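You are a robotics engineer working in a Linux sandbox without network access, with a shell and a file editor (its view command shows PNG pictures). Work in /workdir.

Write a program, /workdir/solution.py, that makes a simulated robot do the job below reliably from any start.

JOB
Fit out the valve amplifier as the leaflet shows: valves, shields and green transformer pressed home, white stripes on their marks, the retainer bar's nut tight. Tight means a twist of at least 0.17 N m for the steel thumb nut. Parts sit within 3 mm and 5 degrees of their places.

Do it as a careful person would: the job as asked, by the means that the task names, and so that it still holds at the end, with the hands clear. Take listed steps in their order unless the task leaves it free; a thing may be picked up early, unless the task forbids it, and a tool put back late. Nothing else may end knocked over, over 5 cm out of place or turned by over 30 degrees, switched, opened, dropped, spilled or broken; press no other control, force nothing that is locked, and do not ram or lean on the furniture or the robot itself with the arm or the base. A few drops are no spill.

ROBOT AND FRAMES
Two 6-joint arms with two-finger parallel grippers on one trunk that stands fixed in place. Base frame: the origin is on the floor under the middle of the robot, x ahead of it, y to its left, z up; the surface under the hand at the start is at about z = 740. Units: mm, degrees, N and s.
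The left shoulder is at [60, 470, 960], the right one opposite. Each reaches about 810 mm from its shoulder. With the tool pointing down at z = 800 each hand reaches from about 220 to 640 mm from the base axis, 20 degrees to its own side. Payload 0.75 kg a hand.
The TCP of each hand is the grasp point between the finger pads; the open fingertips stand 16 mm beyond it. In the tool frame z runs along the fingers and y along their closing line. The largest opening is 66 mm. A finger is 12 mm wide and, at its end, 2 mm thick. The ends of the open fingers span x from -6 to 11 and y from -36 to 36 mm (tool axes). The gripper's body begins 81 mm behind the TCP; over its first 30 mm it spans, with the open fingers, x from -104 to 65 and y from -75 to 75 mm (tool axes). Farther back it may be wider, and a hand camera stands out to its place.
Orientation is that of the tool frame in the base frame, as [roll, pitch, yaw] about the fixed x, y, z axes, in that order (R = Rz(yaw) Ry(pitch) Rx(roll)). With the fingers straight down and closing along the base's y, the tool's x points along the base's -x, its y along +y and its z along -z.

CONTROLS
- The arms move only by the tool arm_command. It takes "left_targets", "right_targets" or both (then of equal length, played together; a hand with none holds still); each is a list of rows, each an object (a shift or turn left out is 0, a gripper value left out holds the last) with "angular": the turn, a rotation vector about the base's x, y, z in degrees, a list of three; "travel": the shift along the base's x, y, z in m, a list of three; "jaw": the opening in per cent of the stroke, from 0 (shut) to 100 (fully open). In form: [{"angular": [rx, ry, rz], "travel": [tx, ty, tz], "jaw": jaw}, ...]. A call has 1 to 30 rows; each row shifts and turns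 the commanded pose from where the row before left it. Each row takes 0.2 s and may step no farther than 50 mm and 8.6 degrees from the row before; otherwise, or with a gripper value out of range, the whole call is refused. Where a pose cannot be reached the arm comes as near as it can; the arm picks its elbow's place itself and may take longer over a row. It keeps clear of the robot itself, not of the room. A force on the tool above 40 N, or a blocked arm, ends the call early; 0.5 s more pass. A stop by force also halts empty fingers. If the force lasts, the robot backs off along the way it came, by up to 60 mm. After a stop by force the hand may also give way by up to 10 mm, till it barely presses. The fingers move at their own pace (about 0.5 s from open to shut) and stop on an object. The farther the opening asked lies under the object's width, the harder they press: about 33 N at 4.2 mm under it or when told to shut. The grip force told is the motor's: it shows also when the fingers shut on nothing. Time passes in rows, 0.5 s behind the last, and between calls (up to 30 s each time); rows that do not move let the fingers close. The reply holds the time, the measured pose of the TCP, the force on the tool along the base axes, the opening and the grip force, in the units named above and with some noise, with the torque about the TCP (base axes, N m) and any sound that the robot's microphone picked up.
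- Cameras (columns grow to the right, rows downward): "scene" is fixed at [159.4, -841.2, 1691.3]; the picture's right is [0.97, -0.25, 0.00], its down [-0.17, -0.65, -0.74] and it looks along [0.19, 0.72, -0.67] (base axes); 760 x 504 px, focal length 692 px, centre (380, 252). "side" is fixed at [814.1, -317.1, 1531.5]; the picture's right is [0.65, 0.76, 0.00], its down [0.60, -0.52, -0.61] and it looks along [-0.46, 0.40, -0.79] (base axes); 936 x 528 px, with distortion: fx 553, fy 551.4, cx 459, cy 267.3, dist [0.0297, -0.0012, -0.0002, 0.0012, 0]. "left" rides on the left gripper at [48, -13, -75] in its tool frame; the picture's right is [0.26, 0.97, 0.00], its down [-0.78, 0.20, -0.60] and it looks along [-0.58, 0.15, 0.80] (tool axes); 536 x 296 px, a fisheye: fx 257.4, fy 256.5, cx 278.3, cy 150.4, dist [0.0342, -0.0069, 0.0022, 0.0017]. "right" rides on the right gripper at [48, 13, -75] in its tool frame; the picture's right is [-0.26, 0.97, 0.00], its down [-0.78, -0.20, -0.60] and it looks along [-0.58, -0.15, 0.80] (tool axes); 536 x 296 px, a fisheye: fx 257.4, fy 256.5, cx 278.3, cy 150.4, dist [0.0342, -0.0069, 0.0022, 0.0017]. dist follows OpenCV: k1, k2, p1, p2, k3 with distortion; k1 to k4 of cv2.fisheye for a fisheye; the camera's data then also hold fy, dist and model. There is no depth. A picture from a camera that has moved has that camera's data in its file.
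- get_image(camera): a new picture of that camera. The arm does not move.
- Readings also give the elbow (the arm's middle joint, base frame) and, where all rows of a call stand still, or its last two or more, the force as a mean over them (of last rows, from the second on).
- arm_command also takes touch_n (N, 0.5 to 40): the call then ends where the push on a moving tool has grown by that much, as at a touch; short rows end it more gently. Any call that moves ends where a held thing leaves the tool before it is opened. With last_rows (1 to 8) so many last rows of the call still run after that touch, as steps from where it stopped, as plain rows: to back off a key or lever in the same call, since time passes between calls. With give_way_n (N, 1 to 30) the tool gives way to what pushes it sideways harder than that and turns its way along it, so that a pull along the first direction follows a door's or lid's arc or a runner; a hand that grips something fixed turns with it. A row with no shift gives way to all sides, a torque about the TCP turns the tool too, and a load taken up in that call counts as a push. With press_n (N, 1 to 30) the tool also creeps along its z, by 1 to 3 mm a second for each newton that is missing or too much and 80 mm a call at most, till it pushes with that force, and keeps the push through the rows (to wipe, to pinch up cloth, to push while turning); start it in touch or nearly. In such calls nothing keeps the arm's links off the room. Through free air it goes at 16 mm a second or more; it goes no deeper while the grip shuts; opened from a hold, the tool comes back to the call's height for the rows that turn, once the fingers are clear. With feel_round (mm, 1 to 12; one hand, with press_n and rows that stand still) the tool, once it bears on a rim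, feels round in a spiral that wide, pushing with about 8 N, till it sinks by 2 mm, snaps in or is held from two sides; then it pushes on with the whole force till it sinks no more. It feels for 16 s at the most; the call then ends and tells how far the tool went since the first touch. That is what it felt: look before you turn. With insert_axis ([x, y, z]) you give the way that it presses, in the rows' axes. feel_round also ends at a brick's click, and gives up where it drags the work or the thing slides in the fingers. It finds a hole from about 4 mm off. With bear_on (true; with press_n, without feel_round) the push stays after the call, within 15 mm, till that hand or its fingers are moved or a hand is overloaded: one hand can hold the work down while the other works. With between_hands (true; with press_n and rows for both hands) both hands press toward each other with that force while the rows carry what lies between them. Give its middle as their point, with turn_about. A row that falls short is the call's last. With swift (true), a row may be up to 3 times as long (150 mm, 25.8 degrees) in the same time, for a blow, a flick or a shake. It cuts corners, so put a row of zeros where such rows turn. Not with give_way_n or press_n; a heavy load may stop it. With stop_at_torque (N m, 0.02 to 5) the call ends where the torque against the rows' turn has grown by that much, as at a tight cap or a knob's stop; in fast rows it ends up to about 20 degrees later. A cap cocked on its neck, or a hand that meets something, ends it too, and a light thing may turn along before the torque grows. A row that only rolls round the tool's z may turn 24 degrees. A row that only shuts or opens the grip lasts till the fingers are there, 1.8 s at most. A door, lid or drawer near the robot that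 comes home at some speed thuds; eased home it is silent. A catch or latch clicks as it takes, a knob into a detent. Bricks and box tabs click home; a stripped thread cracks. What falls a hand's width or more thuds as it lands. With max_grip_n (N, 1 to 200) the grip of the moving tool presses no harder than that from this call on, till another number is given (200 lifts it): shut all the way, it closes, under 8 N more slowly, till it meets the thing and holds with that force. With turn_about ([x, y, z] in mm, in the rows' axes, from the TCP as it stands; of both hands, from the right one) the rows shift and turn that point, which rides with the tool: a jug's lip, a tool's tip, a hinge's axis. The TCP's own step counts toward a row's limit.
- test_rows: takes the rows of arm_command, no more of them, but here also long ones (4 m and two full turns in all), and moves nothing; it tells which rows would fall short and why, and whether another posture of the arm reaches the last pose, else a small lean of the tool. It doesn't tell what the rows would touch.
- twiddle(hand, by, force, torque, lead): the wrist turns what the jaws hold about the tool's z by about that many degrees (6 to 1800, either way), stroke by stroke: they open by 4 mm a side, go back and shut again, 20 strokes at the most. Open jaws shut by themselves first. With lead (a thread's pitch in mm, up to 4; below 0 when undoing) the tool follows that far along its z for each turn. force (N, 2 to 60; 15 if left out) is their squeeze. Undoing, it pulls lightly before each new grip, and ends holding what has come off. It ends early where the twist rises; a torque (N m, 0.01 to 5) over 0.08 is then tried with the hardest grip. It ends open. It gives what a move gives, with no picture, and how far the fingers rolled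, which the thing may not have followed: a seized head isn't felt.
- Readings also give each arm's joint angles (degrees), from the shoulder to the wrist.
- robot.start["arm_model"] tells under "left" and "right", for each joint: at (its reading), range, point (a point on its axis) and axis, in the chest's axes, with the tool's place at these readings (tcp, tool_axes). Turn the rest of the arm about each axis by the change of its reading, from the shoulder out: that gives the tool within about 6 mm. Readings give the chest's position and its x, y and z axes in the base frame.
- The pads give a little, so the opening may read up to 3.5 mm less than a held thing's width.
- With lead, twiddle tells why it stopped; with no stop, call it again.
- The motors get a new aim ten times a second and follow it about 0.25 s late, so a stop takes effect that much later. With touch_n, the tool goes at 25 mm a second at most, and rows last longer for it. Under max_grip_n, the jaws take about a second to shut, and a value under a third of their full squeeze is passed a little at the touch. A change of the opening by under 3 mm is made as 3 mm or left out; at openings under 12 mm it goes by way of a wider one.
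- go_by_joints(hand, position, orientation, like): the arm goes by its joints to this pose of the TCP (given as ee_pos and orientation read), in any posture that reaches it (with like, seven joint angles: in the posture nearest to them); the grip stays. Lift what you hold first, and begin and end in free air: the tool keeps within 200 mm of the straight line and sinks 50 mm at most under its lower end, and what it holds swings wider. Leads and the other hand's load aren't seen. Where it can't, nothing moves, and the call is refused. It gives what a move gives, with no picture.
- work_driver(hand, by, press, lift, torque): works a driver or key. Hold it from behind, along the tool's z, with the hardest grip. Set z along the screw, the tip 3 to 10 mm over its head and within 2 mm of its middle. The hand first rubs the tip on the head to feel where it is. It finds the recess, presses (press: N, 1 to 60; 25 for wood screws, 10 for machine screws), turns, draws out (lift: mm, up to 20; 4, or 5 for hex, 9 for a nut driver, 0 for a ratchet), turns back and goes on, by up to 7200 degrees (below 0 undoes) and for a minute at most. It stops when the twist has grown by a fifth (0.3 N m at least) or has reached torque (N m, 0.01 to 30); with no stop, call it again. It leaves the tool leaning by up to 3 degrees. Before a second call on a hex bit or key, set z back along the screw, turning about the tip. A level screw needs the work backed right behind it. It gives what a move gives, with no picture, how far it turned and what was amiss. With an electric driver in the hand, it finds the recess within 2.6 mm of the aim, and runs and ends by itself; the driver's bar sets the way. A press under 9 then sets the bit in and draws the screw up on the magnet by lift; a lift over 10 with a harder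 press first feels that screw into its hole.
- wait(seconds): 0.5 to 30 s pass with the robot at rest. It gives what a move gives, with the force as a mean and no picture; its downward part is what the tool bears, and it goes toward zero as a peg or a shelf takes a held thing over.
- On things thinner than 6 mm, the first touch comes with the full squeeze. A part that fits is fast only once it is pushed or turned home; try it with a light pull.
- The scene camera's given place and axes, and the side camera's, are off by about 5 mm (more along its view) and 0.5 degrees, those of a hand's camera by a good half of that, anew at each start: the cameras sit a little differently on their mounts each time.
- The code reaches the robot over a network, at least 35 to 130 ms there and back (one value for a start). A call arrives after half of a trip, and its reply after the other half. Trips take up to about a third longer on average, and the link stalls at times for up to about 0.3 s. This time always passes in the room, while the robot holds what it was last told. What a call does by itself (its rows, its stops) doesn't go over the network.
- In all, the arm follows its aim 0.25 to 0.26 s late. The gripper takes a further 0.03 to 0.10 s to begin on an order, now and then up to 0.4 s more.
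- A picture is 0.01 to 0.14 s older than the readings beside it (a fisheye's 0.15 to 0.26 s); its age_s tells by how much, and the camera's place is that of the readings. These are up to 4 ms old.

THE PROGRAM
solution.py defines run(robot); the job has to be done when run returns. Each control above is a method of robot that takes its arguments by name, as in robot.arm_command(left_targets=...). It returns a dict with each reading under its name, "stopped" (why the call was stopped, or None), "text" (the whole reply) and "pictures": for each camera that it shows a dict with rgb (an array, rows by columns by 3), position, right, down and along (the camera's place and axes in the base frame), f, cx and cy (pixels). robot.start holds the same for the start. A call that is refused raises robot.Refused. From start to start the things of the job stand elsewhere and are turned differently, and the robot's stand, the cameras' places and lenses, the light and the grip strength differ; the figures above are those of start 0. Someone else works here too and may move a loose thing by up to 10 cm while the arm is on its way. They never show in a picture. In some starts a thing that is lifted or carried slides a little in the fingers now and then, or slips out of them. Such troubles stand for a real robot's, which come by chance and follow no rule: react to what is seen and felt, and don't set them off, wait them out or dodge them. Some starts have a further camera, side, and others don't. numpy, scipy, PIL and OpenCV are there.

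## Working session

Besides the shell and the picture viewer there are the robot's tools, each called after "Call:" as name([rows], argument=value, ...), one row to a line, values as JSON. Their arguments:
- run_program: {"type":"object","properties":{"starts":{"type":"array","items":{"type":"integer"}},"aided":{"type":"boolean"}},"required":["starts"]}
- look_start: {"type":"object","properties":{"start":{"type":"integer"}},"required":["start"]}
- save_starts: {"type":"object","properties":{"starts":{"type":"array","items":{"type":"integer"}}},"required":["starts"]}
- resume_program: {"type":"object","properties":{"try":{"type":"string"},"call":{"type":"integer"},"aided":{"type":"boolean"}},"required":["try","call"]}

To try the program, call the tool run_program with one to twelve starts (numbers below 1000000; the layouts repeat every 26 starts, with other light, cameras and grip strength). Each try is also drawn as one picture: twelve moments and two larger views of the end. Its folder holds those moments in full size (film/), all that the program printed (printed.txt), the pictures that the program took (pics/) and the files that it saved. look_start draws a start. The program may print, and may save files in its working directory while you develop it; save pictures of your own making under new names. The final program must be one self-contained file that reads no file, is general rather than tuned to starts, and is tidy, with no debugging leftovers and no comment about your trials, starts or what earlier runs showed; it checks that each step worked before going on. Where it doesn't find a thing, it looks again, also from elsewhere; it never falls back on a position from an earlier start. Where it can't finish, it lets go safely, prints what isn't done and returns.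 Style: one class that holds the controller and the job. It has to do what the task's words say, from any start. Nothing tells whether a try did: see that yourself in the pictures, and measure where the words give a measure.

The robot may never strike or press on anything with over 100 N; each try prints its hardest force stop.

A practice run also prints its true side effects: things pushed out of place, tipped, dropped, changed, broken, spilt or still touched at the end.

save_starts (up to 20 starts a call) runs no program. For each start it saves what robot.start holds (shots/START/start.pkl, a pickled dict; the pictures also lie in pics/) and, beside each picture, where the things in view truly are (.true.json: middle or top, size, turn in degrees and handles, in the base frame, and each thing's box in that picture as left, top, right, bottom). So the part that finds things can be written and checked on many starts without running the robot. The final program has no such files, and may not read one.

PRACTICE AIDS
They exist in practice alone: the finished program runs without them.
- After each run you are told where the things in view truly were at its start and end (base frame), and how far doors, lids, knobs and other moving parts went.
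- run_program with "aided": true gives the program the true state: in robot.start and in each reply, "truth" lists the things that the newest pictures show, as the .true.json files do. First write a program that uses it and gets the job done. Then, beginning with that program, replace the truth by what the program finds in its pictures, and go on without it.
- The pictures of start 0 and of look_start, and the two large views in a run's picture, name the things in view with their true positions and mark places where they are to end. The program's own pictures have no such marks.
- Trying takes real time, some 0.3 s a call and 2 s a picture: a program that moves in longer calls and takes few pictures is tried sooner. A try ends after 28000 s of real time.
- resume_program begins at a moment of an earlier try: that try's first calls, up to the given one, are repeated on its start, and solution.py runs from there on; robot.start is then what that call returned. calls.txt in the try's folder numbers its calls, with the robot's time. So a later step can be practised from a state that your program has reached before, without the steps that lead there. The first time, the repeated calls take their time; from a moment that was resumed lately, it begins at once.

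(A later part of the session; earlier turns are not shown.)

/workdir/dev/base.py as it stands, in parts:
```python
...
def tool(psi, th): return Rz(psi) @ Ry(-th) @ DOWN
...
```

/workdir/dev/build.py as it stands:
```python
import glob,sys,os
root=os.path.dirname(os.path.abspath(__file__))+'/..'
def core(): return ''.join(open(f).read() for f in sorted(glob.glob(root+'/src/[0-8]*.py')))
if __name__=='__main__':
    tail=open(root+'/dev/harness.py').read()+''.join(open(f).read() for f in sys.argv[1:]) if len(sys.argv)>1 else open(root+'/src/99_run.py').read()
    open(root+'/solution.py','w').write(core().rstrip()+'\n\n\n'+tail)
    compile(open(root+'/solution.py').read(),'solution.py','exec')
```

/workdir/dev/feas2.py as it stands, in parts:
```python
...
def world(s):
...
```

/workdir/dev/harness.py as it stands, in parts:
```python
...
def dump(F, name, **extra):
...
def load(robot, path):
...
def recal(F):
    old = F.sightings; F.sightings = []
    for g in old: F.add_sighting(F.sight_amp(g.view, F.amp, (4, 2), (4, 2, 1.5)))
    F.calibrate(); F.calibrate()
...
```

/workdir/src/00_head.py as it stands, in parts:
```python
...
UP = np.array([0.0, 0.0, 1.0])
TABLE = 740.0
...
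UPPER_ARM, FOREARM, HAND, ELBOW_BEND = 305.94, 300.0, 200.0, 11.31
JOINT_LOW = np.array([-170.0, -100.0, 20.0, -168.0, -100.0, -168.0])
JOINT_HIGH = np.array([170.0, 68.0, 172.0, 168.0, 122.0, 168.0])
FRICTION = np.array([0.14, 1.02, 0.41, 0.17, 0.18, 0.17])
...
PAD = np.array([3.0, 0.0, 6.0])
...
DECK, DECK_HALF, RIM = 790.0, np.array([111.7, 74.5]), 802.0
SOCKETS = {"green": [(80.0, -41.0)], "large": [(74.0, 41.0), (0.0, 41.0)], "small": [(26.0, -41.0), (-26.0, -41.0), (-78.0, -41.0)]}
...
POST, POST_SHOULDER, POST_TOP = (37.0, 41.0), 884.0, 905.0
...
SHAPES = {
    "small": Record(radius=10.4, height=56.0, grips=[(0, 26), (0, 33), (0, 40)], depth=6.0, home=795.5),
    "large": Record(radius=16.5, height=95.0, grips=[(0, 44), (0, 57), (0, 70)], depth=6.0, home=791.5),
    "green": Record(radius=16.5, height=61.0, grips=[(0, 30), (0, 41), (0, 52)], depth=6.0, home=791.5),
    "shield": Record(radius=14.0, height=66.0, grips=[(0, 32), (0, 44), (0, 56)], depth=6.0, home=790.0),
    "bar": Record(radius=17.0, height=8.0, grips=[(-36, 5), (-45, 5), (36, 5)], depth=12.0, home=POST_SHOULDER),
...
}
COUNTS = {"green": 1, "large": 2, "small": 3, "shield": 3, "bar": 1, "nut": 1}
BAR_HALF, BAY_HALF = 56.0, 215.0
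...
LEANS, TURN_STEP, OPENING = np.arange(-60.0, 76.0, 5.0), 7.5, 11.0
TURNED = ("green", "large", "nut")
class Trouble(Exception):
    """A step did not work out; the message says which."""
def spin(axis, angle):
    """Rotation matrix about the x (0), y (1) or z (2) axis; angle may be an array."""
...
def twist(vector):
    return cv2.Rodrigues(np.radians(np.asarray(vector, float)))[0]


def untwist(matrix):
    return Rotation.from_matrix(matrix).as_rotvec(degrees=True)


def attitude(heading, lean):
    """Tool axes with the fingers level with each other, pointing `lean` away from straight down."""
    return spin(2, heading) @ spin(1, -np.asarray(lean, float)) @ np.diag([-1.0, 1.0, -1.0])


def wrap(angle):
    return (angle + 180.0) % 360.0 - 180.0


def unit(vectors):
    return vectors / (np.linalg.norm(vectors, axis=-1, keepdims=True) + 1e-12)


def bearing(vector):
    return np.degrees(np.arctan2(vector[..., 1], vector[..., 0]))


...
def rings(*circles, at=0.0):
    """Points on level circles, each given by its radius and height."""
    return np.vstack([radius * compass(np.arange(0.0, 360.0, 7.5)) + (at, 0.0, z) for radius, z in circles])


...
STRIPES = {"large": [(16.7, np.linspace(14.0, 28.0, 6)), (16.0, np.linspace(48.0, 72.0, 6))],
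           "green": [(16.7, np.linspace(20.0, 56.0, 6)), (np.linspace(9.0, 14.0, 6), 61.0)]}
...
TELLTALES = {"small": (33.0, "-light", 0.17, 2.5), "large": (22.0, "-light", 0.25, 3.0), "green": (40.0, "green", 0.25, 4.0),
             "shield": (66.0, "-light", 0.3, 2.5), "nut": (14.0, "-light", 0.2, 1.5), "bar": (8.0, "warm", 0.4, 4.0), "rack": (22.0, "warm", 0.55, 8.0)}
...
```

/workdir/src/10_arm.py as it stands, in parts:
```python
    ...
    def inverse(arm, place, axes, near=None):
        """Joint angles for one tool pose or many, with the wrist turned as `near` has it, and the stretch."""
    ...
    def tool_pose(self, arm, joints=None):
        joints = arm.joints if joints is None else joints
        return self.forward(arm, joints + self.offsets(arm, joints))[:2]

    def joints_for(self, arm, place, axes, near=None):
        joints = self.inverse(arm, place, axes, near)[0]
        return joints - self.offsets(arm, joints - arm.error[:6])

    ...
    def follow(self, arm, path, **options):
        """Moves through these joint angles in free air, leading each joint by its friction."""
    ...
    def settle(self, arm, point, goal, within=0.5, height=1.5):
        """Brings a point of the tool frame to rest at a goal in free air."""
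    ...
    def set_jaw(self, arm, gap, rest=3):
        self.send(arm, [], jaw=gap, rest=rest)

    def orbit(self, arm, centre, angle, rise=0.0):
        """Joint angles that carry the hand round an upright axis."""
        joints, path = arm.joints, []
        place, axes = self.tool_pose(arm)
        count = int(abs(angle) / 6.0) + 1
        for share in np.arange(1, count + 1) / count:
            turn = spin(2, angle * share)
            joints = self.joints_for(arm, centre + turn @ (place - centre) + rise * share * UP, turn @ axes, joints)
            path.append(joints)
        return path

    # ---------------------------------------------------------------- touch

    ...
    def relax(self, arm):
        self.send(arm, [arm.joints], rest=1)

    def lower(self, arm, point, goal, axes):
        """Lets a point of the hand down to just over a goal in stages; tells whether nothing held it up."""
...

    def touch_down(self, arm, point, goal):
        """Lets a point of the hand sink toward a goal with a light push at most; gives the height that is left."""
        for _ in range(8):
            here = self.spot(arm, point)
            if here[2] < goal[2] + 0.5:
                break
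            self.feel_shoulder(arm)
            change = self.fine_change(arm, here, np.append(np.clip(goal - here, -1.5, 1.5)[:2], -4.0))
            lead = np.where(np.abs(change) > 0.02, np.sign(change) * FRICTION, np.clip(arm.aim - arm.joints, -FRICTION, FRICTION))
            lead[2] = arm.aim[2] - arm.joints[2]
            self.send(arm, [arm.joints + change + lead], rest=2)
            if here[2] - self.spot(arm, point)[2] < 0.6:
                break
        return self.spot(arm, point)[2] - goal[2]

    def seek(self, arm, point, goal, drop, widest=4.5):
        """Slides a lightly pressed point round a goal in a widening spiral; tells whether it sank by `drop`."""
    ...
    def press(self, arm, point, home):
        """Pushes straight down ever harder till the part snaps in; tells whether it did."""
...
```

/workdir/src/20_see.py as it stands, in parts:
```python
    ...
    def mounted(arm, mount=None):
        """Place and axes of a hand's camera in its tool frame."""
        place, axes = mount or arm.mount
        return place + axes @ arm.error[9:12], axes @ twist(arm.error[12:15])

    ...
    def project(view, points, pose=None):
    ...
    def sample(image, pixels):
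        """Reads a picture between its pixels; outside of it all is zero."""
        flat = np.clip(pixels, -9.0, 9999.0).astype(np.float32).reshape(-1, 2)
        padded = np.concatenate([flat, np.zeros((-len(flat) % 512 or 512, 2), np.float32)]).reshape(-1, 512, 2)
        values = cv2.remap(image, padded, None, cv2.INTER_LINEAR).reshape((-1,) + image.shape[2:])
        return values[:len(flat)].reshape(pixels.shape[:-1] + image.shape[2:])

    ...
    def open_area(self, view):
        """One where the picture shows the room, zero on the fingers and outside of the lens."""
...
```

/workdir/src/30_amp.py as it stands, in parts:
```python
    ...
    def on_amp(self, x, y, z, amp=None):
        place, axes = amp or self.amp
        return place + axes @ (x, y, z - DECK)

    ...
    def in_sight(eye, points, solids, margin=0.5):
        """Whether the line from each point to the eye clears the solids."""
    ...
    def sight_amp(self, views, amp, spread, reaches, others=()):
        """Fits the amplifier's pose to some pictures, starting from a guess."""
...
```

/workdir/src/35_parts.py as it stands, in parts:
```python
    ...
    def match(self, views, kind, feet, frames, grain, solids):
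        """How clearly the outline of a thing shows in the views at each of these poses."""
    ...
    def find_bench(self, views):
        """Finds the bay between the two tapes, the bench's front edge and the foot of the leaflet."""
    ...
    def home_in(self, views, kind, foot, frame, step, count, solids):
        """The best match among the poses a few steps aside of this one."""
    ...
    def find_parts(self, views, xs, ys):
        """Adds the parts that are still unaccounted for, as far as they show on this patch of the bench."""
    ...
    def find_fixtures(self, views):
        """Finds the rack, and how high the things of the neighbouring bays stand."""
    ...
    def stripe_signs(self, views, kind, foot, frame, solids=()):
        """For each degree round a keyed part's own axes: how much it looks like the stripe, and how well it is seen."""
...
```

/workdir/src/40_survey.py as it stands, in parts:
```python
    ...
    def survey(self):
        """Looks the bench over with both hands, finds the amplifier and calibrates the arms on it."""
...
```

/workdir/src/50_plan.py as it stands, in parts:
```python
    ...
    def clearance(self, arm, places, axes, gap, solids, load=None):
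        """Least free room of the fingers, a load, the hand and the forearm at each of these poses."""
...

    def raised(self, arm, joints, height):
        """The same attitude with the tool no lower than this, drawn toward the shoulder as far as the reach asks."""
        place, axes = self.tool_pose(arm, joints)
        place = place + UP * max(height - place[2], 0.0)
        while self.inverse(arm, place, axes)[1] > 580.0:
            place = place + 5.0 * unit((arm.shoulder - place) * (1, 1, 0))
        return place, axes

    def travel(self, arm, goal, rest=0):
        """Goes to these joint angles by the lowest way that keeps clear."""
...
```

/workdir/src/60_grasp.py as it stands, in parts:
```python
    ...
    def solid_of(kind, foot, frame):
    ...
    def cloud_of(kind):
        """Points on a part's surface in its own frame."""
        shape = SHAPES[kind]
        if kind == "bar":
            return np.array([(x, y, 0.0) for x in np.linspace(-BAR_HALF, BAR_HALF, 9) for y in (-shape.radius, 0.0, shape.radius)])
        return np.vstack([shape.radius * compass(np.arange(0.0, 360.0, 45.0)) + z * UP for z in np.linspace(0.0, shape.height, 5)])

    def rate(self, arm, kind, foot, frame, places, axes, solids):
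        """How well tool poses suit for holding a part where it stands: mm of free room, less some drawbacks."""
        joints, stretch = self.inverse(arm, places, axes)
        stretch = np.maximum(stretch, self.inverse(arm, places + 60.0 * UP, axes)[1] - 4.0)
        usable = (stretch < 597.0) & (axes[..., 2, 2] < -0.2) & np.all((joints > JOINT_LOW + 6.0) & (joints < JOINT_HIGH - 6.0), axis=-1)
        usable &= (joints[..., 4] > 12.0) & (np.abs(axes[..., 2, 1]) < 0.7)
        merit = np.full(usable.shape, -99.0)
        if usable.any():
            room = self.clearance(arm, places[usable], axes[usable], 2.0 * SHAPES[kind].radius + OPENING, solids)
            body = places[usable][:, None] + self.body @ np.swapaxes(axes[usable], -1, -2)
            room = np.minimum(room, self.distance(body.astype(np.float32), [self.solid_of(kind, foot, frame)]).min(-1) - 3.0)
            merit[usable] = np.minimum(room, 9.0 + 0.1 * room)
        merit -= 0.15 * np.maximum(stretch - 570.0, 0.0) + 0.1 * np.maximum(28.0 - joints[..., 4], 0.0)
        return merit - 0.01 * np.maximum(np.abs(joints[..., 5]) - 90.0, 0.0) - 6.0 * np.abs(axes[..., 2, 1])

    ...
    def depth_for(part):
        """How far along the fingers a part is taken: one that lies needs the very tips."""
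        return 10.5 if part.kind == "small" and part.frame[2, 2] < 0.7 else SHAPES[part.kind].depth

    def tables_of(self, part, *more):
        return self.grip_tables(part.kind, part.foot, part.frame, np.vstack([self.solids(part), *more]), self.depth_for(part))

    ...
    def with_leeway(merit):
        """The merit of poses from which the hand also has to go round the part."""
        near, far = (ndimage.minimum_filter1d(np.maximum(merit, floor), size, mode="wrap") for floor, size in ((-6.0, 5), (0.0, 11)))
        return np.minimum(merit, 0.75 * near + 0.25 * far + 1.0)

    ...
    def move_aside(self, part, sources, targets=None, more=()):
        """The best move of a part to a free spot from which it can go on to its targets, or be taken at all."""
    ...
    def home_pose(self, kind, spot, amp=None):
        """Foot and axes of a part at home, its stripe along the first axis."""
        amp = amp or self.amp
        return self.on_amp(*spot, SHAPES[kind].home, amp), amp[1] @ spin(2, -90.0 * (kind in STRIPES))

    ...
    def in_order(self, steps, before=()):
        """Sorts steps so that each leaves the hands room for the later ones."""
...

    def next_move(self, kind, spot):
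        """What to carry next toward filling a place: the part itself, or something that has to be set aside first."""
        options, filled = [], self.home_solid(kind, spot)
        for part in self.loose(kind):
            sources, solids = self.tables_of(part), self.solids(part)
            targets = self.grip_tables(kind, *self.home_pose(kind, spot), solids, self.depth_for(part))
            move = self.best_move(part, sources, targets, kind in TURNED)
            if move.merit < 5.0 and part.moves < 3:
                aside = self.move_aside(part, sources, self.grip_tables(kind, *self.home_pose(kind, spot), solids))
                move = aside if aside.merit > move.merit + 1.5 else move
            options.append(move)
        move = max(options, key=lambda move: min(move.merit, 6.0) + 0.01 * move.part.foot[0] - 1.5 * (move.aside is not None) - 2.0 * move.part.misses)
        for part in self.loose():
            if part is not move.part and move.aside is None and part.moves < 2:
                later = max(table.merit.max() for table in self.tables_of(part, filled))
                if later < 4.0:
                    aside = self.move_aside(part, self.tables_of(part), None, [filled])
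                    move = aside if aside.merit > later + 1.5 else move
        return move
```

View /tmp/m.png

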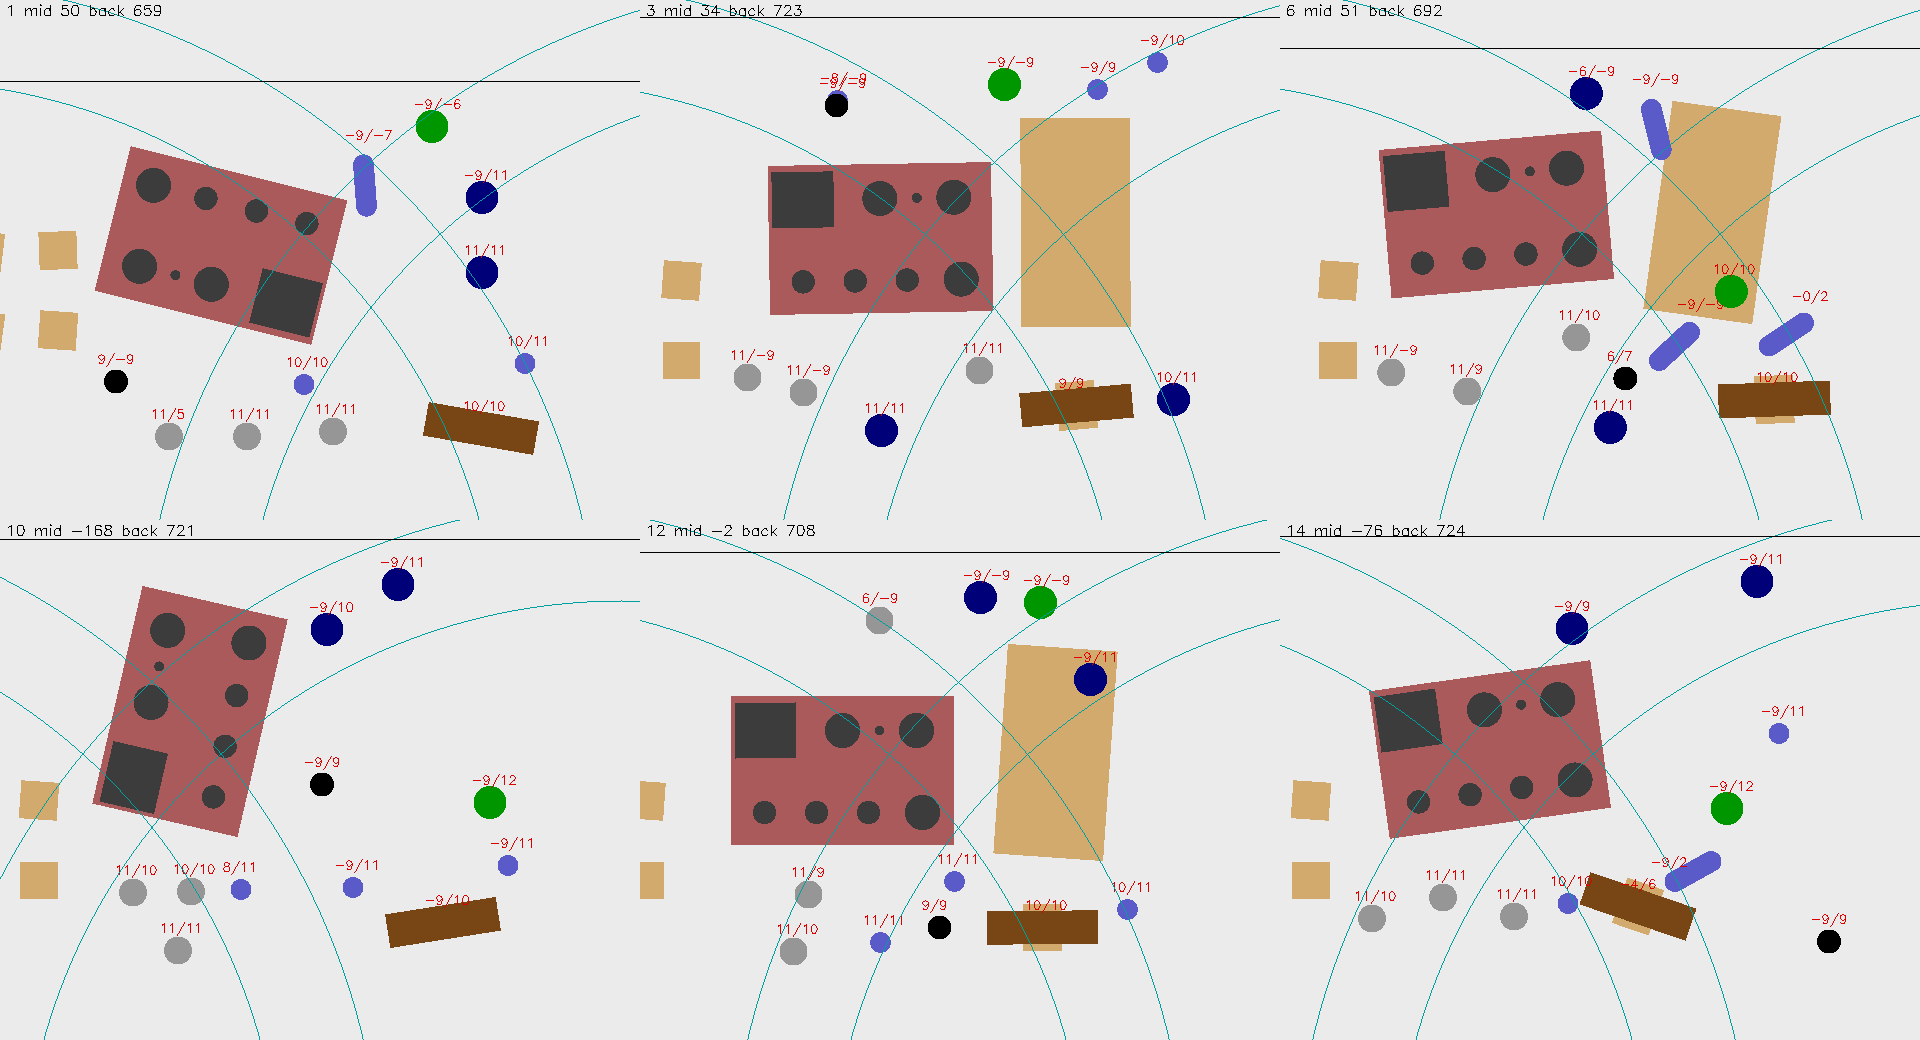

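```bash
cd /workdir/dev; cat > t10.py <<'E'
from feas2 import *
st=pickle.load(open('/workdir/shots/0/start.pkl','rb')); print([(j['range'],j['at']) for j in st['arm_model']['left']['joints']] if 'joints' in st['arm_model']['left'] else st['arm_model']['left'])
for s in range(26):
    F=world(s); out=[]
    for p in F.parts:
        c=p.foot+p.frame[:,2]*28; d=[np.hypot(*(c-a.shoulder)[:2]) for a in F.arms.values()]
        if min(d)>690 or p.frame[2,2]<.5: out.append('%s%s z%.0f %.0f/%.0f'%(p.kind[:2],'L'*int(p.frame[2,2]<.5),p.foot[2],*d))
    so=[min(np.hypot(*(F.on_amp(*q,0)-a.shoulder)[:2]) for a in F.arms.values()) for k in SOCKETS for q in SOCKETS[k]]
    print(s,'sockets %.0f'%max(so),' | '.join(out))
a=F.arms['left']
for lim in (62,66,68):
  for z in (750,766,780,792,812):
    out=[]
    for lean in range(30,80,5):
        d=np.arange(500,800.); A=attitude(0,lean); P=a.shoulder*(1,1,0)+d[:,None]*(1,0,0)+z*UP-A@PAD; J,S=F.inverse(a,P,np.broadcast_to(A,(len(d),3,3)),np.zeros(6)); ok=(J[:,1]<lim)&(S<600)
        out.append('%d:%.0f(%.0f)'%(lean,d[ok].max(),J[ok][-1,4]))
    print(lim,z,' '.join(out))
E
python3 t10.py
```

```text
{'at': [51.3, 13.82, 0.0, 75.04, 0.01, 91.95, 51.22], 'range': [[-175.0, 175.0], [-104.0, 70.0], [0.0, 0.0], [2.0, 178.0], [-175.0, 175.0], [-105.0, 126.0], [-175.0, 175.0]], 'point': [[60.0, 470.0, -48.0], [60.0, 470.0, 0.0], [60.0, 470.0, 0.0], [141.0, 368.9, 277.1], [266.0, 212.9, 281.1], [328.5, 134.9, 283.0], [327.6, 136.0, 178.3]], 'axis': [[0.0, 0.0, -1.0], [0.7804, 0.6253, 0.0], [0.0, 0.0, 0.0], [0.7804, 0.6253, 0.0], [-0.6252, 0.7802, -0.0199], [0.7804, 0.6253, -0.0002], [0.009, -0.0109, 0.9999]], 'slides': [False, False, False, False, False, False, False], 'tcp': [326.8, 137.0, 83.3], 'tool_axes': [[-1.0, 0.0005, 0.0082], [0.0006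, 0.9999, 0.0109], [-0.0082, 0.0109, -0.9999]]}
0 sockets 628 sm z740 727/710
1 sockets 611 smL z751 678/687
2 sockets 576 
3 sockets 646 sm z740 823/696 | sm z740 885/690 | gr z740 765/753
4 sockets 608 sm z740 692/699 | smL z750 654/431
5 sockets 642 
6 sockets 641 la z740 713/794 | smL z750 727/721 | smL z750 697/482 | smL z751 595/558
7 sockets 576 sh z740 695/708
8 sockets 664 
9 sockets 628 
10 sockets 729 
11 sockets 655 sm z740 769/710
12 sockets 636 la z740 778/751 | gr z740 814/713 | sh z740 699/799
13 sockets 668 
14 sockets 664 la z740 772/711 | smL z750 719/446
15 sockets 727 smL z750 765/405
16 sockets 677 la z740 850/715
17 sockets 579 smL z752 841/529
18 sockets 565 la z740 705/762 | smL z750 515/578
19 sockets 605 sh z740 704/704
20 sockets 630 la z740 725/700
21 sockets 624 
22 sockets 565 la z740 780/698 | gr z740 720/736
23 sockets 624 sm z740 748/696
24 sockets 699 la z740 866/698
25 sockets 673 la z740 775/713
62 750 30:669(37) 35:680(30) 40:689(22) 45:696(15) 50:700(7) 55:702(-1) 60:700(-10) 65:694(-19) 70:684(-29) 75:669(-39)
62 766 30:675(40) 35:687(33) 40:697(26) 45:704(18) 50:710(11) 55:713(2) 60:712(-6) 65:708(-15) 70:701(-24) 75:688(-34)
62 780 30:680(43) 35:692(36) 40:703(29) 45:711(21) 50:717(13) 55:721(5) 60:722(-3) 65:719(-12) 70:713(-21) 75:703(-30)
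62 792 30:683(45) 35:696(38) 40:707(31) 45:716(24) 50:723(16) 55:727(8) 60:729(-0) 65:728(-9) 70:723(-18) 75:715(-27)
62 812 30:688(49) 35:701(42) 40:713(35) 45:723(28) 50:731(20) 55:737(12) 60:740(4) 65:740(-4) 70:737(-13) 75:731(-22)
66 750 30:682(41) 35:694(34) 40:704(27) 45:712(19) 50:718(12) 55:721(3) 60:721(-5) 65:718(-14) 70:711(-23) 75:699(-33)
66 766 30:687(44) 35:700(37) 40:710(30) 45:719(23) 50:726(15) 55:730(7) 60:731(-1) 65:730(-10) 70:724(-19) 75:715(-28)
66 780 30:691(47) 35:704(40) 40:715(33) 45:725(26) 50:732(18) 55:737(10) 60:739(2) 65:739(-7) 70:735(-16) 75:728(-25)
66 792 30:693(49) 35:707(42) 40:718(35) 45:728(28) 50:737(20) 55:742(12) 60:745(4) 65:746(-4) 70:743(-13) 75:737(-22)
66 812 30:696(53) 35:710(46) 40:723(39) 45:734(32) 50:743(24) 55:750(17) 60:754(8) 65:756(0) 70:755(-8) 75:751(-17)
68 750 30:688(43) 35:700(36) 40:711(29) 45:719(21) 50:725(14) 55:729(6) 60:730(-3) 65:728(-11) 70:722(-20) 75:712(-30)
68 766 30:692(46) 35:705(39) 40:716(32) 45:725(25) 50:733(17) 55:737(9) 60:740(1) 65:739(-8) 70:735(-16) 75:727(-25)
68 780 30:695(49) 35:708(42) 40:720(35) 45:730(27) 50:738(20) 55:744(12) 60:747(4) 65:747(-5) 70:744(-13) 75:738(-22)
68 792 30:697(51) 35:711(44) 40:723(37) 45:734(30) 50:742(22) 55:749(15) 60:752(6) 65:753(-2) 70:752(-10) 75:747(-19)
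68 812 30:699(55) 35:714(48) 40:727(41) 45:738(34) 50:748(26) 55:755(18) 60:760(10) 65:763(2) 70:762(-6) 75:759(-15)
```

```bash
cd /workdir; python3 - <<'E'
def sub(path, old, new):
    s=open(path).read(); assert s.count(old)>=1, (path, old); open(path,'w').write(s.replace(old,new,1))
sub('src/00_head.py','JOINT_LOW = np.array([-170.0, -100.0, 20.0, -168.0, -100.0, -168.0])\nJOINT_HIGH = np.array([170.0, 68.0, 172.0, 168.0, 122.0, 168.0])',
 'JOINT_LOW = np.array([-165.0, -95.0, 20.0, -160.0, 7.0, -163.0])\nJOINT_HIGH = np.array([165.0, 69.3, 168.0, 160.0, 118.0, 163.0])')
sub('src/00_head.py','[(0, 26), (0, 33), (0, 40)]','[(0, 27), (0, 35), (0, 43)]')
sub('src/00_head.py','[(0, 44), (0, 57), (0, 70)]','[(0, 44), (0, 59), (0, 74)]')
sub('src/00_head.py','[(0, 30), (0, 41), (0, 52)]','[(0, 30), (0, 42), (0, 54)]')
sub('src/00_head.py','[(0, 32), (0, 44), (0, 56)]','[(0, 32), (0, 45), (0, 58)]')
sub('src/60_grasp.py','''        usable = (stretch < 597.0) & (axes[..., 2, 2] < -0.2) & np.all((joints > JOINT_LOW + 6.0) & (joints < JOINT_HIGH - 6.0), axis=-1)
        usable &= (joints[..., 4] > 12.0) & (np.abs(axes[..., 2, 1]) < 0.7)
''','''        usable = (stretch < 599.0) & (joints[..., 4] > 9.0) & (axes[..., 2, 2] < -0.2) & (np.abs(axes[..., 2, 1]) < 0.7)
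        joints = joints - arm.error[:6]
        usable &= np.all((joints > JOINT_LOW) & (joints < JOINT_HIGH), axis=-1)
''')
sub('src/60_grasp.py','0.15 * np.maximum(stretch - 570.0, 0.0) + 0.1','0.1 * np.maximum(stretch - 570.0, 0.0) + 0.3 * np.maximum(joints[..., 1] - 62.0, 0.0) + 0.1')
sub('src/60_grasp.py','''                    aside = self.move_aside(part, self.tables_of(part), None, [filled])
                    move = aside if aside.merit > later + 1.5 else move
''','''                    aside = self.move_aside(part, self.tables_of(part), None, [filled])
                    move = aside if aside.merit > max(later + 2.0, -2.0) else move
''')
sub('src/50_plan.py','''    def raised(self, arm, joints, height):''','''    def raised(self, arm, joints, height, stretch=580.0):''')
sub('src/50_plan.py','''        while self.inverse(arm, place, axes)[1] > 580.0:
            place = place + 5.0 *''','''        stretch = max(stretch, self.inverse(arm, *self.tool_pose(arm, joints))[1] + 0.5)
        while self.inverse(arm, place, axes)[1] > stretch:
            place = place + 2.0 *''')
s=open('src/10_arm.py').read(); i=s.index('    def orbit'); j=s.index('    # ---------------------------------------------------------------- touch')
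open('src/10_arm.py','w').write(s[:i]+s[j:])
open('src/70_handle.py','w').write('''
    # ---------------------------------------------------------------- taking, holding and letting go

    def put_at(self, part, foot, frame):
        part.foot, part.frame, part.solid = foot, frame, self.solid_of(part.kind, foot, frame)

    @staticmethod
    def hand_for(part, foot, frame):
        """The tool pose that puts a held part at this pose."""
        axes = frame @ part.inside[1].T
        return foot - axes @ part.inside[0], axes

    def held_pose(self, arm, inside=None):
        place, axes = self.tool_pose(arm)
        foot, frame = inside or arm.holds.inside
        return place + axes @ foot, axes @ frame

    def hold_as(self, arm, foot, frame):
        """Notes where the held part is in the hand."""
        part, (place, axes) = arm.holds, self.tool_pose(arm)
        part.inside = ((foot - place) @ axes, axes.T @ frame)
        part.cloud = part.inside[0] + self.cloud_of(part.kind) @ part.inside[1].T

    def past_load(self, view):
        """The view with the held part blanked out."""
        mask = self.open_area(view)
        if view.arm.holds:
            corners = self.project(view, view.arm.holds.cloud, self.mounted(view.arm, view.mount))
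            hull = cv2.convexHull(np.rint(np.clip(corners, -2000, 2000)).astype(np.int32))
            cv2.polylines(cv2.fillConvexPoly(mask, hull, 0.0), [hull], True, 0.0, 9)
        return Record(**{**vars(view), "layers": {**view.layers, "open": mask}})

    def vantage(self, arm, place, axes, points, solids):
        """Joint angles near a tool pose, and no lower, from which the camera sees most of these points."""
        view = self.past_load(Record(**{**vars(arm.view), "gap": arm.gap}))
        shifts = np.stack(np.meshgrid(np.arange(-30.0, 136.0, 15.0), np.arange(-60.0, 61.0, 20.0), np.arange(0.0, 76.0, 15.0)), -1).reshape(-1, 3)
        places = place + shifts @ spin(2, bearing(axes[:, 1]) + 90.0).T
        camera = self.mounted(arm)
        seen = self.sample(cv2.erode(view.layers["open"], np.ones((13, 13)), borderValue=0), self.project(view, (points - places[:, None]) @ axes, camera))
        eyes = np.repeat(places + axes @ camera[0], len(points), axis=0)
        seen *= self.in_sight(eyes, np.tile(points, (len(places), 1)), solids).reshape(seen.shape)
        joints, stretch = self.inverse(arm, places, np.broadcast_to(axes, (len(places), 3, 3)))
        score = np.minimum(seen.mean(1), 0.9) - np.linalg.norm(shifts, axis=1) / 400.0
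        score -= 9.0 * ((stretch > 599.0) | (joints[:, 4] < 9.0) | np.any((joints < JOINT_LOW) | (joints > JOINT_HIGH), axis=1))
        best = np.argsort(-score)[:60]
        room = self.clearance(arm, places[best], np.broadcast_to(axes, (60, 3, 3)), arm.gap, self.solids(arm.holds), arm.holds and arm.holds.cloud)
        return self.joints_for(arm, places[best[np.argmax(score[best] - 0.05 * np.maximum(10.0 - room, 0.0))]], axes)

    def confirm(self, part, views):
        """Corrects the pose of a loose part by close views; forgets the part if it is not there."""
        solids, tell, lying = self.solids(part), TELLTALES[part.kind][0], part.frame[2, 2] < 0.7
        foot, frame = self.home_in(views, part.kind, part.foot, part.frame, 1.5, 5 if len(views) == 1 else 1, solids)
        spread = (4, 4, 3, 2, 2, 6) if lying else (5, 5, 3, 0.7, 0.7, 5 if part.kind == "bar" else 0.01)
        fit = self.fit(views, part.kind, foot, frame, spread, (6, 3, 2), tell, solids)
        part.score = self.match(views, part.kind, fit.foot[None], fit.frame[None], 1.5, solids)[0] + fit.share / 2
        if part.score < 0.45:
            self.forget(part)
            raise Trouble(f"a {NAMES[part.kind]} is not where it was")
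        self.put_at(part, fit.foot, fit.frame)

    def forget(self, part):
        self.parts = [other for other in self.parts if other is not part]
        self.last_seen = part.foot

    def take(self, move):
        """Finds a part again from close by, grips it and lifts it."""
        part, arm, shape = move.part, move.arm, SHAPES[move.part.kind]
        part.inside = ((part.foot - move.place) @ move.axes, move.axes.T @ part.frame)
        pad = np.array([PAD[0], 0.0, self.depth_for(part)])
        lift = part.solid[6] + 28.0 - move.place[2]
        self.set_jaw(arm, 2.0 * shape.radius + OPENING + 3.0 * (move.merit > 6.0), 1)
        points = part.foot + self.cloud_of(part.kind) @ part.frame.T
        self.travel(arm, self.vantage(arm, move.place + lift * UP, move.axes, points, self.solids(part)), rest=2)
        views = [self.look(arm)]
        self.confirm(part, views)
        place, axes = self.hand_for(part, part.foot, part.frame)
        self.travel(arm, self.joints_for(arm, *self.raised(arm, self.joints_for(arm, place, axes), place[2] + lift, 602.0)), rest=1)
        self.settle(arm, pad, place + axes @ pad + lift * UP, 2.0, 8.0)
        if not self.lower(arm, pad, place + axes @ pad, axes):
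            raise Trouble(f"the fingers met something over a {NAMES[part.kind]}")
        self.settle(arm, pad, place + axes @ pad, 1.0)
        views.append(self.look(arm))
        self.confirm(part, views)
        self.read_stripe(part, views, self.solids(part))
        place, axes = self.hand_for(part, part.foot, part.frame)
        self.settle(arm, pad, place + axes @ pad, 1.0, 1.2)
        self.clasp(arm, part)
        self.move(arm, *self.raised(arm, arm.joints, place[2] + 35.0, 602.0), 10.0, rest=1)
        self.inspect(arm)

    def clasp(self, arm, part):
        """Shuts the fingers on a part, which they bring into the middle and square to themselves."""
        self.set_jaw(arm, 0.0)
        if abs(arm.gap - 2.0 * SHAPES[part.kind].radius + 1.0) > 3.5:
            self.set_jaw(arm, 2.0 * SHAPES[part.kind].radius + OPENING + 3.0)
            raise Trouble(f"the fingers did not close on the {NAMES[part.kind]}")
        place, axes = self.tool_pose(arm)
        across = axes[:, 1] @ part.frame * ((0, 1, 0) if part.kind == "bar" else (1, 1, 0))
        turn = twist(np.degrees(np.cross(part.frame @ unit(across), axes[:, 1])))
        foot = place + turn @ (part.foot - place)
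        arm.holds = part
        self.hold_as(arm, foot - ((foot - place) @ axes[:, 1]) * axes[:, 1], turn @ part.frame)
        part.gripped = part.inside

    def inspect(self, arm):
        """Looks at the held part and corrects how it sits in the fingers, also after a slip."""
        part, view = arm.holds, self.look(arm)
        if arm.gap < 2.0 * SHAPES[part.kind].radius - 9.0:
            arm.holds = None
            self.forget(part)
            self.last_seen = view.tool[0]
            raise Trouble(f"the {NAMES[part.kind]} slipped out of the fingers")
        foot, frame = self.held_pose(arm, part.gripped)
        basis = np.column_stack([np.cross(view.tool[1][:, 1], frame[:, 2]), view.tool[1][:, 1], frame[:, 2]])
        pad = view.tool[0] + view.tool[1] @ PAD
        slips = np.stack(np.meshgrid(np.arange(-6.0, 6.1, 1.5), np.arange(-15.0, 6.1, 1.5), np.arange(-18.0, 18.1, 3.0)), -1).reshape(-1, 3)
        turns = basis @ spin(1, slips[:, 2]) @ basis.T
        feet, frames = pad + turns @ (foot - pad) + slips[:, :2] @ basis[:, ::2].T, turns @ frame
        size = np.linalg.norm(slips * (1.0, 1.0, 0.5), axis=1)
        best = np.argmax(self.match([view], part.kind, feet, frames, 1.5, ()) - 0.1 * (size > 0) - 0.006 * size)
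        spread = (2.5, 0.6, 2.5, 0.8, 2.5, 1.5 if part.kind == "bar" else 0.01)
        fit = self.fit([view], part.kind, feet[best], frames[best], spread, (5, 3, 2), (pad - foot) @ frame, None, basis)
        if fit.share > 0.4:
            self.hold_as(arm, fit.foot, fit.frame)
            part.gripped = part.inside if size[best] else part.gripped
        self.put_at(part, *self.held_pose(arm))
        return view

    def read_stripe(self, part, views, solids=()):
        """Turns a keyed part's first axis to its stripe if the views show it; gives the angle that it was off."""
        if part.kind not in STRIPES:
            return None
        total, weight = self.stripe_signs(views, part.kind, part.foot, part.frame, solids)
        score = ndimage.gaussian_filter1d(total / (weight + 0.5), 2.0, mode="wrap")
        peak = score.argmax()
        near = peak + np.arange(-10, 11)
        if score[peak] < 0.04 or weight[near % 360].min() < 0.3:
            return None
        angle = np.average(near, weights=np.maximum(score[near % 360] - 0.5 * score[peak], 0.0))
        part.frame, part.stripe_known = part.frame @ spin(2, angle), True
        for name in ("inside", "gripped"):
            if hasattr(part, name):
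                foot, frame = getattr(part, name)
                setattr(part, name, (foot, frame @ spin(2, angle)))
        return wrap(angle)

    def best_turn(self, arm, foot, frame, free=True):
        """Axes for the held part at a place that suit the hand: any turn of `frame`, the nearer the better for a stripe."""
        part = arm.holds
        turns = np.arange(-180.0, 180.0, 180.0 if part.kind == "bar" else TURN_STEP)
        frames = frame @ spin(2, turns)
        places, axes = self.hand_for(part, foot, frames)
        merit = self.rate(arm, part.kind, foot, frame, places, axes, self.solids(part))
        if part.kind in TURNED and not free:
            merit = self.with_leeway(merit) - 0.012 * np.abs(turns) * part.stripe_known
        return frames[merit.argmax()], merit.max()

    def release(self, arm):
        """Opens the fingers without a jerk and lifts them clear of the part."""
        part = arm.holds
        self.relax(arm)
        self.set_jaw(arm, 2.0 * SHAPES[part.kind].radius + OPENING)
        arm.holds = None
        self.rise(arm, part.solid[6] + 30.0)

    def rise(self, arm, height):
        self.move(arm, *self.raised(arm, arm.joints, height, 602.0), 10.0)

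    def set_down(self, arm, spot, frame):
        """Stands the held part on the bench."""
        part = arm.holds
        frame, merit = self.best_turn(arm, spot, frame)
        self.travel(arm, self.joints_for(arm, *self.hand_for(part, spot + 22.0 * UP, frame)), rest=2)
        self.inspect(arm)
        self.move(arm, *self.hand_for(part, spot + 7.0 * UP, frame), 6.0, rest=2)
        self.touch_down(arm, part.inside[0], spot - 12.0 * UP)
        foot, frame = self.held_pose(arm)
        self.put_at(part, np.append(foot[:2], np.clip(foot[2], TABLE - 3.0, TABLE + 3.0)), spin(2, bearing(frame[:, 0])))
        part.moves += 1
        self.release(arm)
''')
open('src/75_fit.py','w').write('''
    # ---------------------------------------------------------------- putting parts on the amplifier

    def sight_again(self, views, amp):
        """The amplifier's pose as these views have it; follows the amplifier if it has been moved."""
        others = [part.solid for part in self.parts if part is not views[0].arm.holds]
        views = [self.past_load(view) for view in views]
        sighting = self.sight_amp(views, amp, (3.0, 0.7), (7, 3, 2, 1.5), others)
        if sighting.share < 0.45:
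            raise Trouble("the amplifier is not where it was")
        return sighting.amp

    def line_up(self, arm, spot, level):
        """Brings the held part's foot over a spot of the amplifier by sight; gives the amplifier's pose as this hand sees it."""
        part, amp, views = arm.holds, self.amp, []
        frame, merit = self.best_turn(arm, *self.home_pose(part.kind, spot), False)
        if merit < -3.0:
            raise Trouble(f"the {NAMES[part.kind]} is held wrongly for its place")
        frame = amp[1].T @ frame
        place, axes = self.hand_for(part, self.on_amp(*spot, level + 14.0), amp[1] @ frame)
        points = self.on_amp(*spot, level) + rings((20.0, 0.0))[::4]
        self.travel(arm, self.vantage(arm, place, axes, points, self.solids(part)), rest=2)
        views.append(self.inspect(arm))
        amp = self.sight_again(views, amp)
        self.travel(arm, self.joints_for(arm, *self.hand_for(part, self.on_amp(*spot, level + 12.0, amp), amp[1] @ frame)), rest=2)
        views.append(self.inspect(arm))
        amp = self.sight_again(views, amp)
        self.move(arm, *self.hand_for(part, self.on_amp(*spot, level + 5.0, amp), amp[1] @ frame), 6.0, rest=2)
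        self.settle(arm, part.inside[0], self.on_amp(*spot, level + 3.0, amp), 0.4)
        return amp

    def turn_of(self, arm, part, frame):
        """How far the part in this hand is turned about the upright of these axes."""
        return bearing(frame.T @ self.held_pose(arm, part.inside)[1][:, 0])

    def free_turns(self, arm, part, foot, frame):
        """How far the hand can go round a seated part, either way from where it is."""
        turns = np.arange(-240.0, 241.0, 4.0)
        places, axes = self.hand_for(part, foot, frame @ spin(2, self.turn_of(arm, part, frame) + turns))
        merit = self.rate(arm, part.kind, foot, frame, places, axes, self.solids(part))
        free = merit > min(merit[50:71].max() - 2.5, 2.0, merit[60] - 0.3)
        return -4.0 * np.argmin(np.append(free[59::-1], False)), 4.0 * np.argmin(np.append(free[61:], False))

    def swivel(self, arm, part, foot, frame, angle, hop=0.0):
        """Carries the hand round the axis of a seated part."""
        start, joints, path = self.turn_of(arm, part, frame), arm.joints, []
        count = int(abs(angle) / 6.0) + 1
        for share in np.arange(1, count + 1) / count:
            pose = self.hand_for(part, foot + hop * np.sin(np.pi * share) * UP, frame @ spin(2, start + share * angle))
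            joints = self.joints_for(arm, *pose, joints)
            path.append(joints)
        self.follow(arm, path, rest=2)

    def regrip(self, arm, foot, frame, angle):
        """Lets a seated part go and takes it again this much farther round."""
        part = arm.holds
        turn, pad = self.turn_of(arm, part, frame), np.array([PAD[0], 0.0, SHAPES[part.kind].depth])
        self.relax(arm)
        self.set_jaw(arm, 2.0 * SHAPES[part.kind].radius + OPENING + 1.0, 2)
        self.swivel(arm, part, foot + UP, frame, angle, 2.0)
        place, axes = self.hand_for(part, foot, frame @ spin(2, self.turn_of(arm, part, frame)))
        self.settle(arm, pad, place + axes @ pad, 0.8, 1.2)
        self.put_at(part, foot, frame @ spin(2, turn))
        self.clasp(arm, part)

    def turn_by(self, arm, foot, frame, angle):
        """Turns a seated part, with new grips where the hand runs out of room."""
        part = arm.holds
        for _ in range(16):
            low, high = self.free_turns(arm, part, foot, frame)
            step = np.clip(angle, low - 2.0, high + 2.0)
            if abs(step) < min(abs(angle), 12.0):
                self.regrip(arm, foot, frame, np.clip(-angle - 12.0 * np.sign(angle), low, high))
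                continue
            before = self.turn_of(arm, part, frame)
            self.swivel(arm, part, foot - 0.7 * UP, frame, step)
            angle -= step + wrap(self.turn_of(arm, part, frame) - before - step)
            if abs(angle) < 0.7:
                return
        raise Trouble(f"there is no room to turn the {NAMES[part.kind]}")

    def stripe_to_mark(self, arm, foot, frame):
        """Turns a seated part till its stripe is on the mark, by way of the camera if it has not been seen from close by."""
        part, measured, moved = arm.holds, False, True
        for _ in range(8):
            if moved:
                measured |= self.read_stripe(part, [self.inspect(arm)]) is not None
            turn, camera = self.turn_of(arm, part, frame), bearing(frame.T @ (arm.view.place - foot))
            if measured and abs(turn) < 1.2:
                return
            if measured or part.stripe_known and abs(wrap(turn - camera)) > 45.0:
                angle = -turn if measured or abs(camera) < 45.0 else wrap(camera - turn)
            else:
                angle, part.stripe_known = 100.0, False
            self.turn_by(arm, foot, frame, angle)
        raise Trouble(f"the stripe of the {NAMES[part.kind]} could not be brought to its mark")

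    def plug_in(self, arm, spot):
        """Seats the held valve or transformer in its socket, turns it to its mark and presses it home."""
        part = arm.holds
        amp = self.line_up(arm, spot, RIM)
        home, frame = self.home_pose(part.kind, spot, amp)
        mouth, point = self.on_amp(*spot, RIM, amp), part.inside[0]
        if self.touch_down(arm, point, home) > RIM - SHAPES[part.kind].home - 2.8:
            if not self.seek(arm, point, mouth, 2.8, 3.5):
                raise Trouble(f"the {NAMES[part.kind]} did not go into its socket")
            self.touch_down(arm, point, home)
        seat = np.append(home[:2], self.spot(arm, point)[2])
        if part.kind in STRIPES:
            self.stripe_to_mark(arm, seat, frame)
            self.touch_down(arm, part.inside[0], home)
        self.press_home(arm, spot, seat)

    def press_home(self, arm, spot, seat):
        part = arm.holds
        if not self.press(arm, part.inside[0], seat):
            raise Trouble(f"the {NAMES[part.kind]} did not snap in")
        self.leave_home(arm, spot)

    def leave_home(self, arm, spot):
        part = arm.holds
        part.home = spot
        self.put_at(part, *self.home_pose(part.kind, spot))
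        self.release(arm)

    def cover(self, arm, spot):
        """Lowers the held shield over a small valve and presses it onto the socket."""
        part, tip = arm.holds, SHAPES["small"].home + SHAPES["small"].height
        amp = self.line_up(arm, spot, tip - 2.0)
        point, axes = part.inside[0], self.tool_pose(arm)[1]
        for level, drop in ((tip - 6.0, 7.0), (RIM, 5.0)):
            edge = self.on_amp(*spot, level, amp)
            if not self.lower(arm, point, edge + 2.0 * UP, axes):
                raise Trouble("the shield does not slide down over its valve")
            self.settle(arm, point, edge + 3.0 * UP, 0.4, 2.0)
            if self.touch_down(arm, point, edge - drop * UP) > drop - 2.5 and not self.seek(arm, point, edge, 2.5, 2.2):
                raise Trouble("the shield does not go over its valve and socket")
        self.press_home(arm, spot, self.on_amp(*spot, SHAPES["shield"].home + 3.0, amp))
''')
sub('src/00_head.py','COUNTS = {','NAMES = {"small": "small valve", "large": "large valve", "green": "green transformer", "shield": "shield", "bar": "retainer bar", "nut": "thumb nut"}\nCOUNTS = {')
open('src/80_job.py','w').write('''
    # ---------------------------------------------------------------- the job

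    def take_stock(self, views):
        """Finds the bench, the fixtures and the parts in the views of a survey."""
        self.find_bench(views)
        self.find_fixtures(views)
        self.find_parts(views, (self.front + 5.0, self.back - 10.0), (self.middle - 290.0, self.middle + 290.0))
        self.back = max([self.back] + [part.foot[0] + SHAPES[part.kind].radius + 20.0 for part in self.parts])
        for part in self.parts:
            if part.kind == "bar":
                self.fixtures.append(np.array([*part.foot[:2], bearing(part.frame[:, 0]), 20.0, 24.0, 0.0, TABLE + 20.0]))
            self.read_stripe(part, [view for view in views if np.linalg.norm(view.place - part.foot) < 480.0], self.solids(part))

    def steps(self):
        """The places to fill, in the leaflet's order; where that is free, the awkward ones first."""
        valves = self.in_order([(kind, spot) for kind, spots in SOCKETS.items() for spot in spots])
        return valves + self.in_order([("shield", spot) for spot in SOCKETS["small"]], valves) + [("bar", POST), ("nut", POST)]

    def advance(self, kind, spot):
        """Carries one part: to its place, or out of harm's way."""
        move = self.next_move(kind, spot)
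        if move.merit < -3.0:
            raise Trouble(f"neither hand can take the {NAMES[kind]} to its place")
        self.take(move)
        self.sounds = ""
        if move.aside:
            self.set_down(move.arm, *move.aside)
        else:
            {"shield": self.cover}.get(kind, self.plug_in)(move.arm, spot)
''')
E
cat >> dev/harness.py <<'E'


def fmt(x, n=1): return np.array2string(np.round(np.asarray(x, float), n), separator=',').replace(' ', '')
class Log:
    depth = 0; views = []; quiet = False
def watch():
    def hook(name, after, before=None):
        f = getattr(Fitter, name)
        def g(self, *a, **k):
            n = getattr(self.robot, 'n', 0); st = before(self, *a, **k) if before else None
            try: r = f(self, *a, **k)
            except Trouble as e: print(f'  {name} raised: {e}'); raise
            m = after(self, r, st, *a, **k)
            if m and not Log.quiet: print(f'  #{self.robot.n} {name}({self.robot.n - n}) {m}')
            return r
        setattr(Fitter, name, g)
    def look(F, r, st, arm): Log.views.append(r); r.tag = len(Log.views) - 1; r.held = None
    hook('look', look)
    def nm(F, r, st, kind, spot):
        ax = r.part.frame.T @ r.axes
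        return f'==== {kind} {spot}: {r.part.kind} at {fmt(r.part.foot, 0)} {r.arm.side} merit {r.merit:.1f} lean {np.degrees(np.arctan2(np.cross(ax[:, 1], UP) @ ax[:, 2], -ax[2, 2])):.0f} head {bearing(r.axes[:, 1]) - 90:.0f} h {((r.place + r.axes @ PAD - r.part.foot) @ r.part.frame)[2]:.0f} aside {r.aside and fmt(r.aside[0], 0)} t {F.reply["t"]:.0f}'
    hook('next_move', nm)
    def cf(F, r, st, part, views):
        views[-1].held = (part.kind, part.foot, part.frame)
        return f'v{views[-1].tag} score {part.score:.2f} moved {fmt(part.foot - st)} z {part.foot[2]:.1f} tilt {fmt(np.degrees(part.frame[:2, 2]))}'
    hook('confirm', cf, lambda F, part, views: part.foot)
    def fit(F, r, st, *a, **k): Log.fit = r
    hook('fit', fit)
    def ins(F, r, st, arm):
        p = arm.holds; r.held = (p.kind, p.foot, p.frame)
        return f'v{r.tag} share {Log.fit.share:.2f} change {fmt(Log.fit.change[:5])} gap {arm.gap}' + (f' SLIP {fmt(p.gripped[0] - st[0])}' if p.gripped is not st else '')
    hook('inspect', ins, lambda F, arm: arm.holds.gripped)
    hook('read_stripe', lambda F, r, st, part, *a: part.kind in STRIPES and f'{r and round(r, 1)} dir {bearing(part.frame[:, 0]):.1f}')
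    def sa(F, r, st, *a, **k): Log.sight = r
    hook('sight_amp', sa)
    def sg(F, r, st, views, amp):
        views[-1].amp = r
        return f'share {Log.sight.share:.2f} n {Log.sight.count} off {fmt(r[0] - F.amp[0])} {fmt(untwist(r[1] @ F.amp[1].T))}'
    hook('sight_again', sg)
    def se(F, r, st, arm, point, goal, within=.5, height=1.5):
        m = F.spot(arm, point) - goal
        if np.hypot(*m[:2]) > within or abs(m[2]) > height: return 'MISS ' + fmt(m)
    hook('settle', se)
    hook('touch_down', lambda F, r, st, arm, point, goal: fmt(F.spot(arm, point) - goal))
    hook('seek', lambda F, r, st, arm, point, goal, *a: f'{r} {fmt(F.spot(arm, point) - goal)}')
    hook('lower', lambda F, r, st, arm, point, goal, *a: not r and f'{r} {fmt(F.spot(arm, point) - goal)}')
    hook('press', lambda F, r, st, arm, point, goal: f'{r} {fmt(F.spot(arm, point) - goal)}')
    hook('swivel', lambda F, r, st, arm, part, foot, frame, angle, hop=0: f'{angle:.1f} {"free" if hop else ""} turn {F.turn_of(arm, part, frame):.1f} off {fmt(F.spot(arm, part.inside[0]) - foot)} Tz {F.reply[arm.side + "_torque"][2]:.2f}')
def upgrade(F):
    for k, v in dict(sounds='').items(): F.__dict__.setdefault(k, v)
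    for a in F.arms.values():
        if not hasattr(a, 'view'): a.view = [s.view for s in F.sightings if s.view.arm is a][-1]
def here():
    return int(os.getcwd().split('start')[-1].split('_')[0])
E
cat > dev/e14.py <<'E'
def run(robot):
    import glob; watch()
    F, d = load(robot, glob.glob(f'/workdir/runs/03[12]_start{here()}/survey.pkl')[0]); upgrade(F)
    F.take_stock(d['views']); del d
    steps = F.steps(); k = 0
    try:
        for kind, spot in steps[:9]:
            while not any(p.kind == kind and p.home == spot for p in F.parts):
                dump(F, f'm{k}', views=Log.views, steps=steps); Log.views = []; k += 1
                F.advance(kind, spot)
    except Exception:
        traceback.print_exc()
    dump(F, f'm{k}', views=Log.views, steps=steps)
E
python3 dev/build.py dev/e14.py
```

```text
(no output)
```

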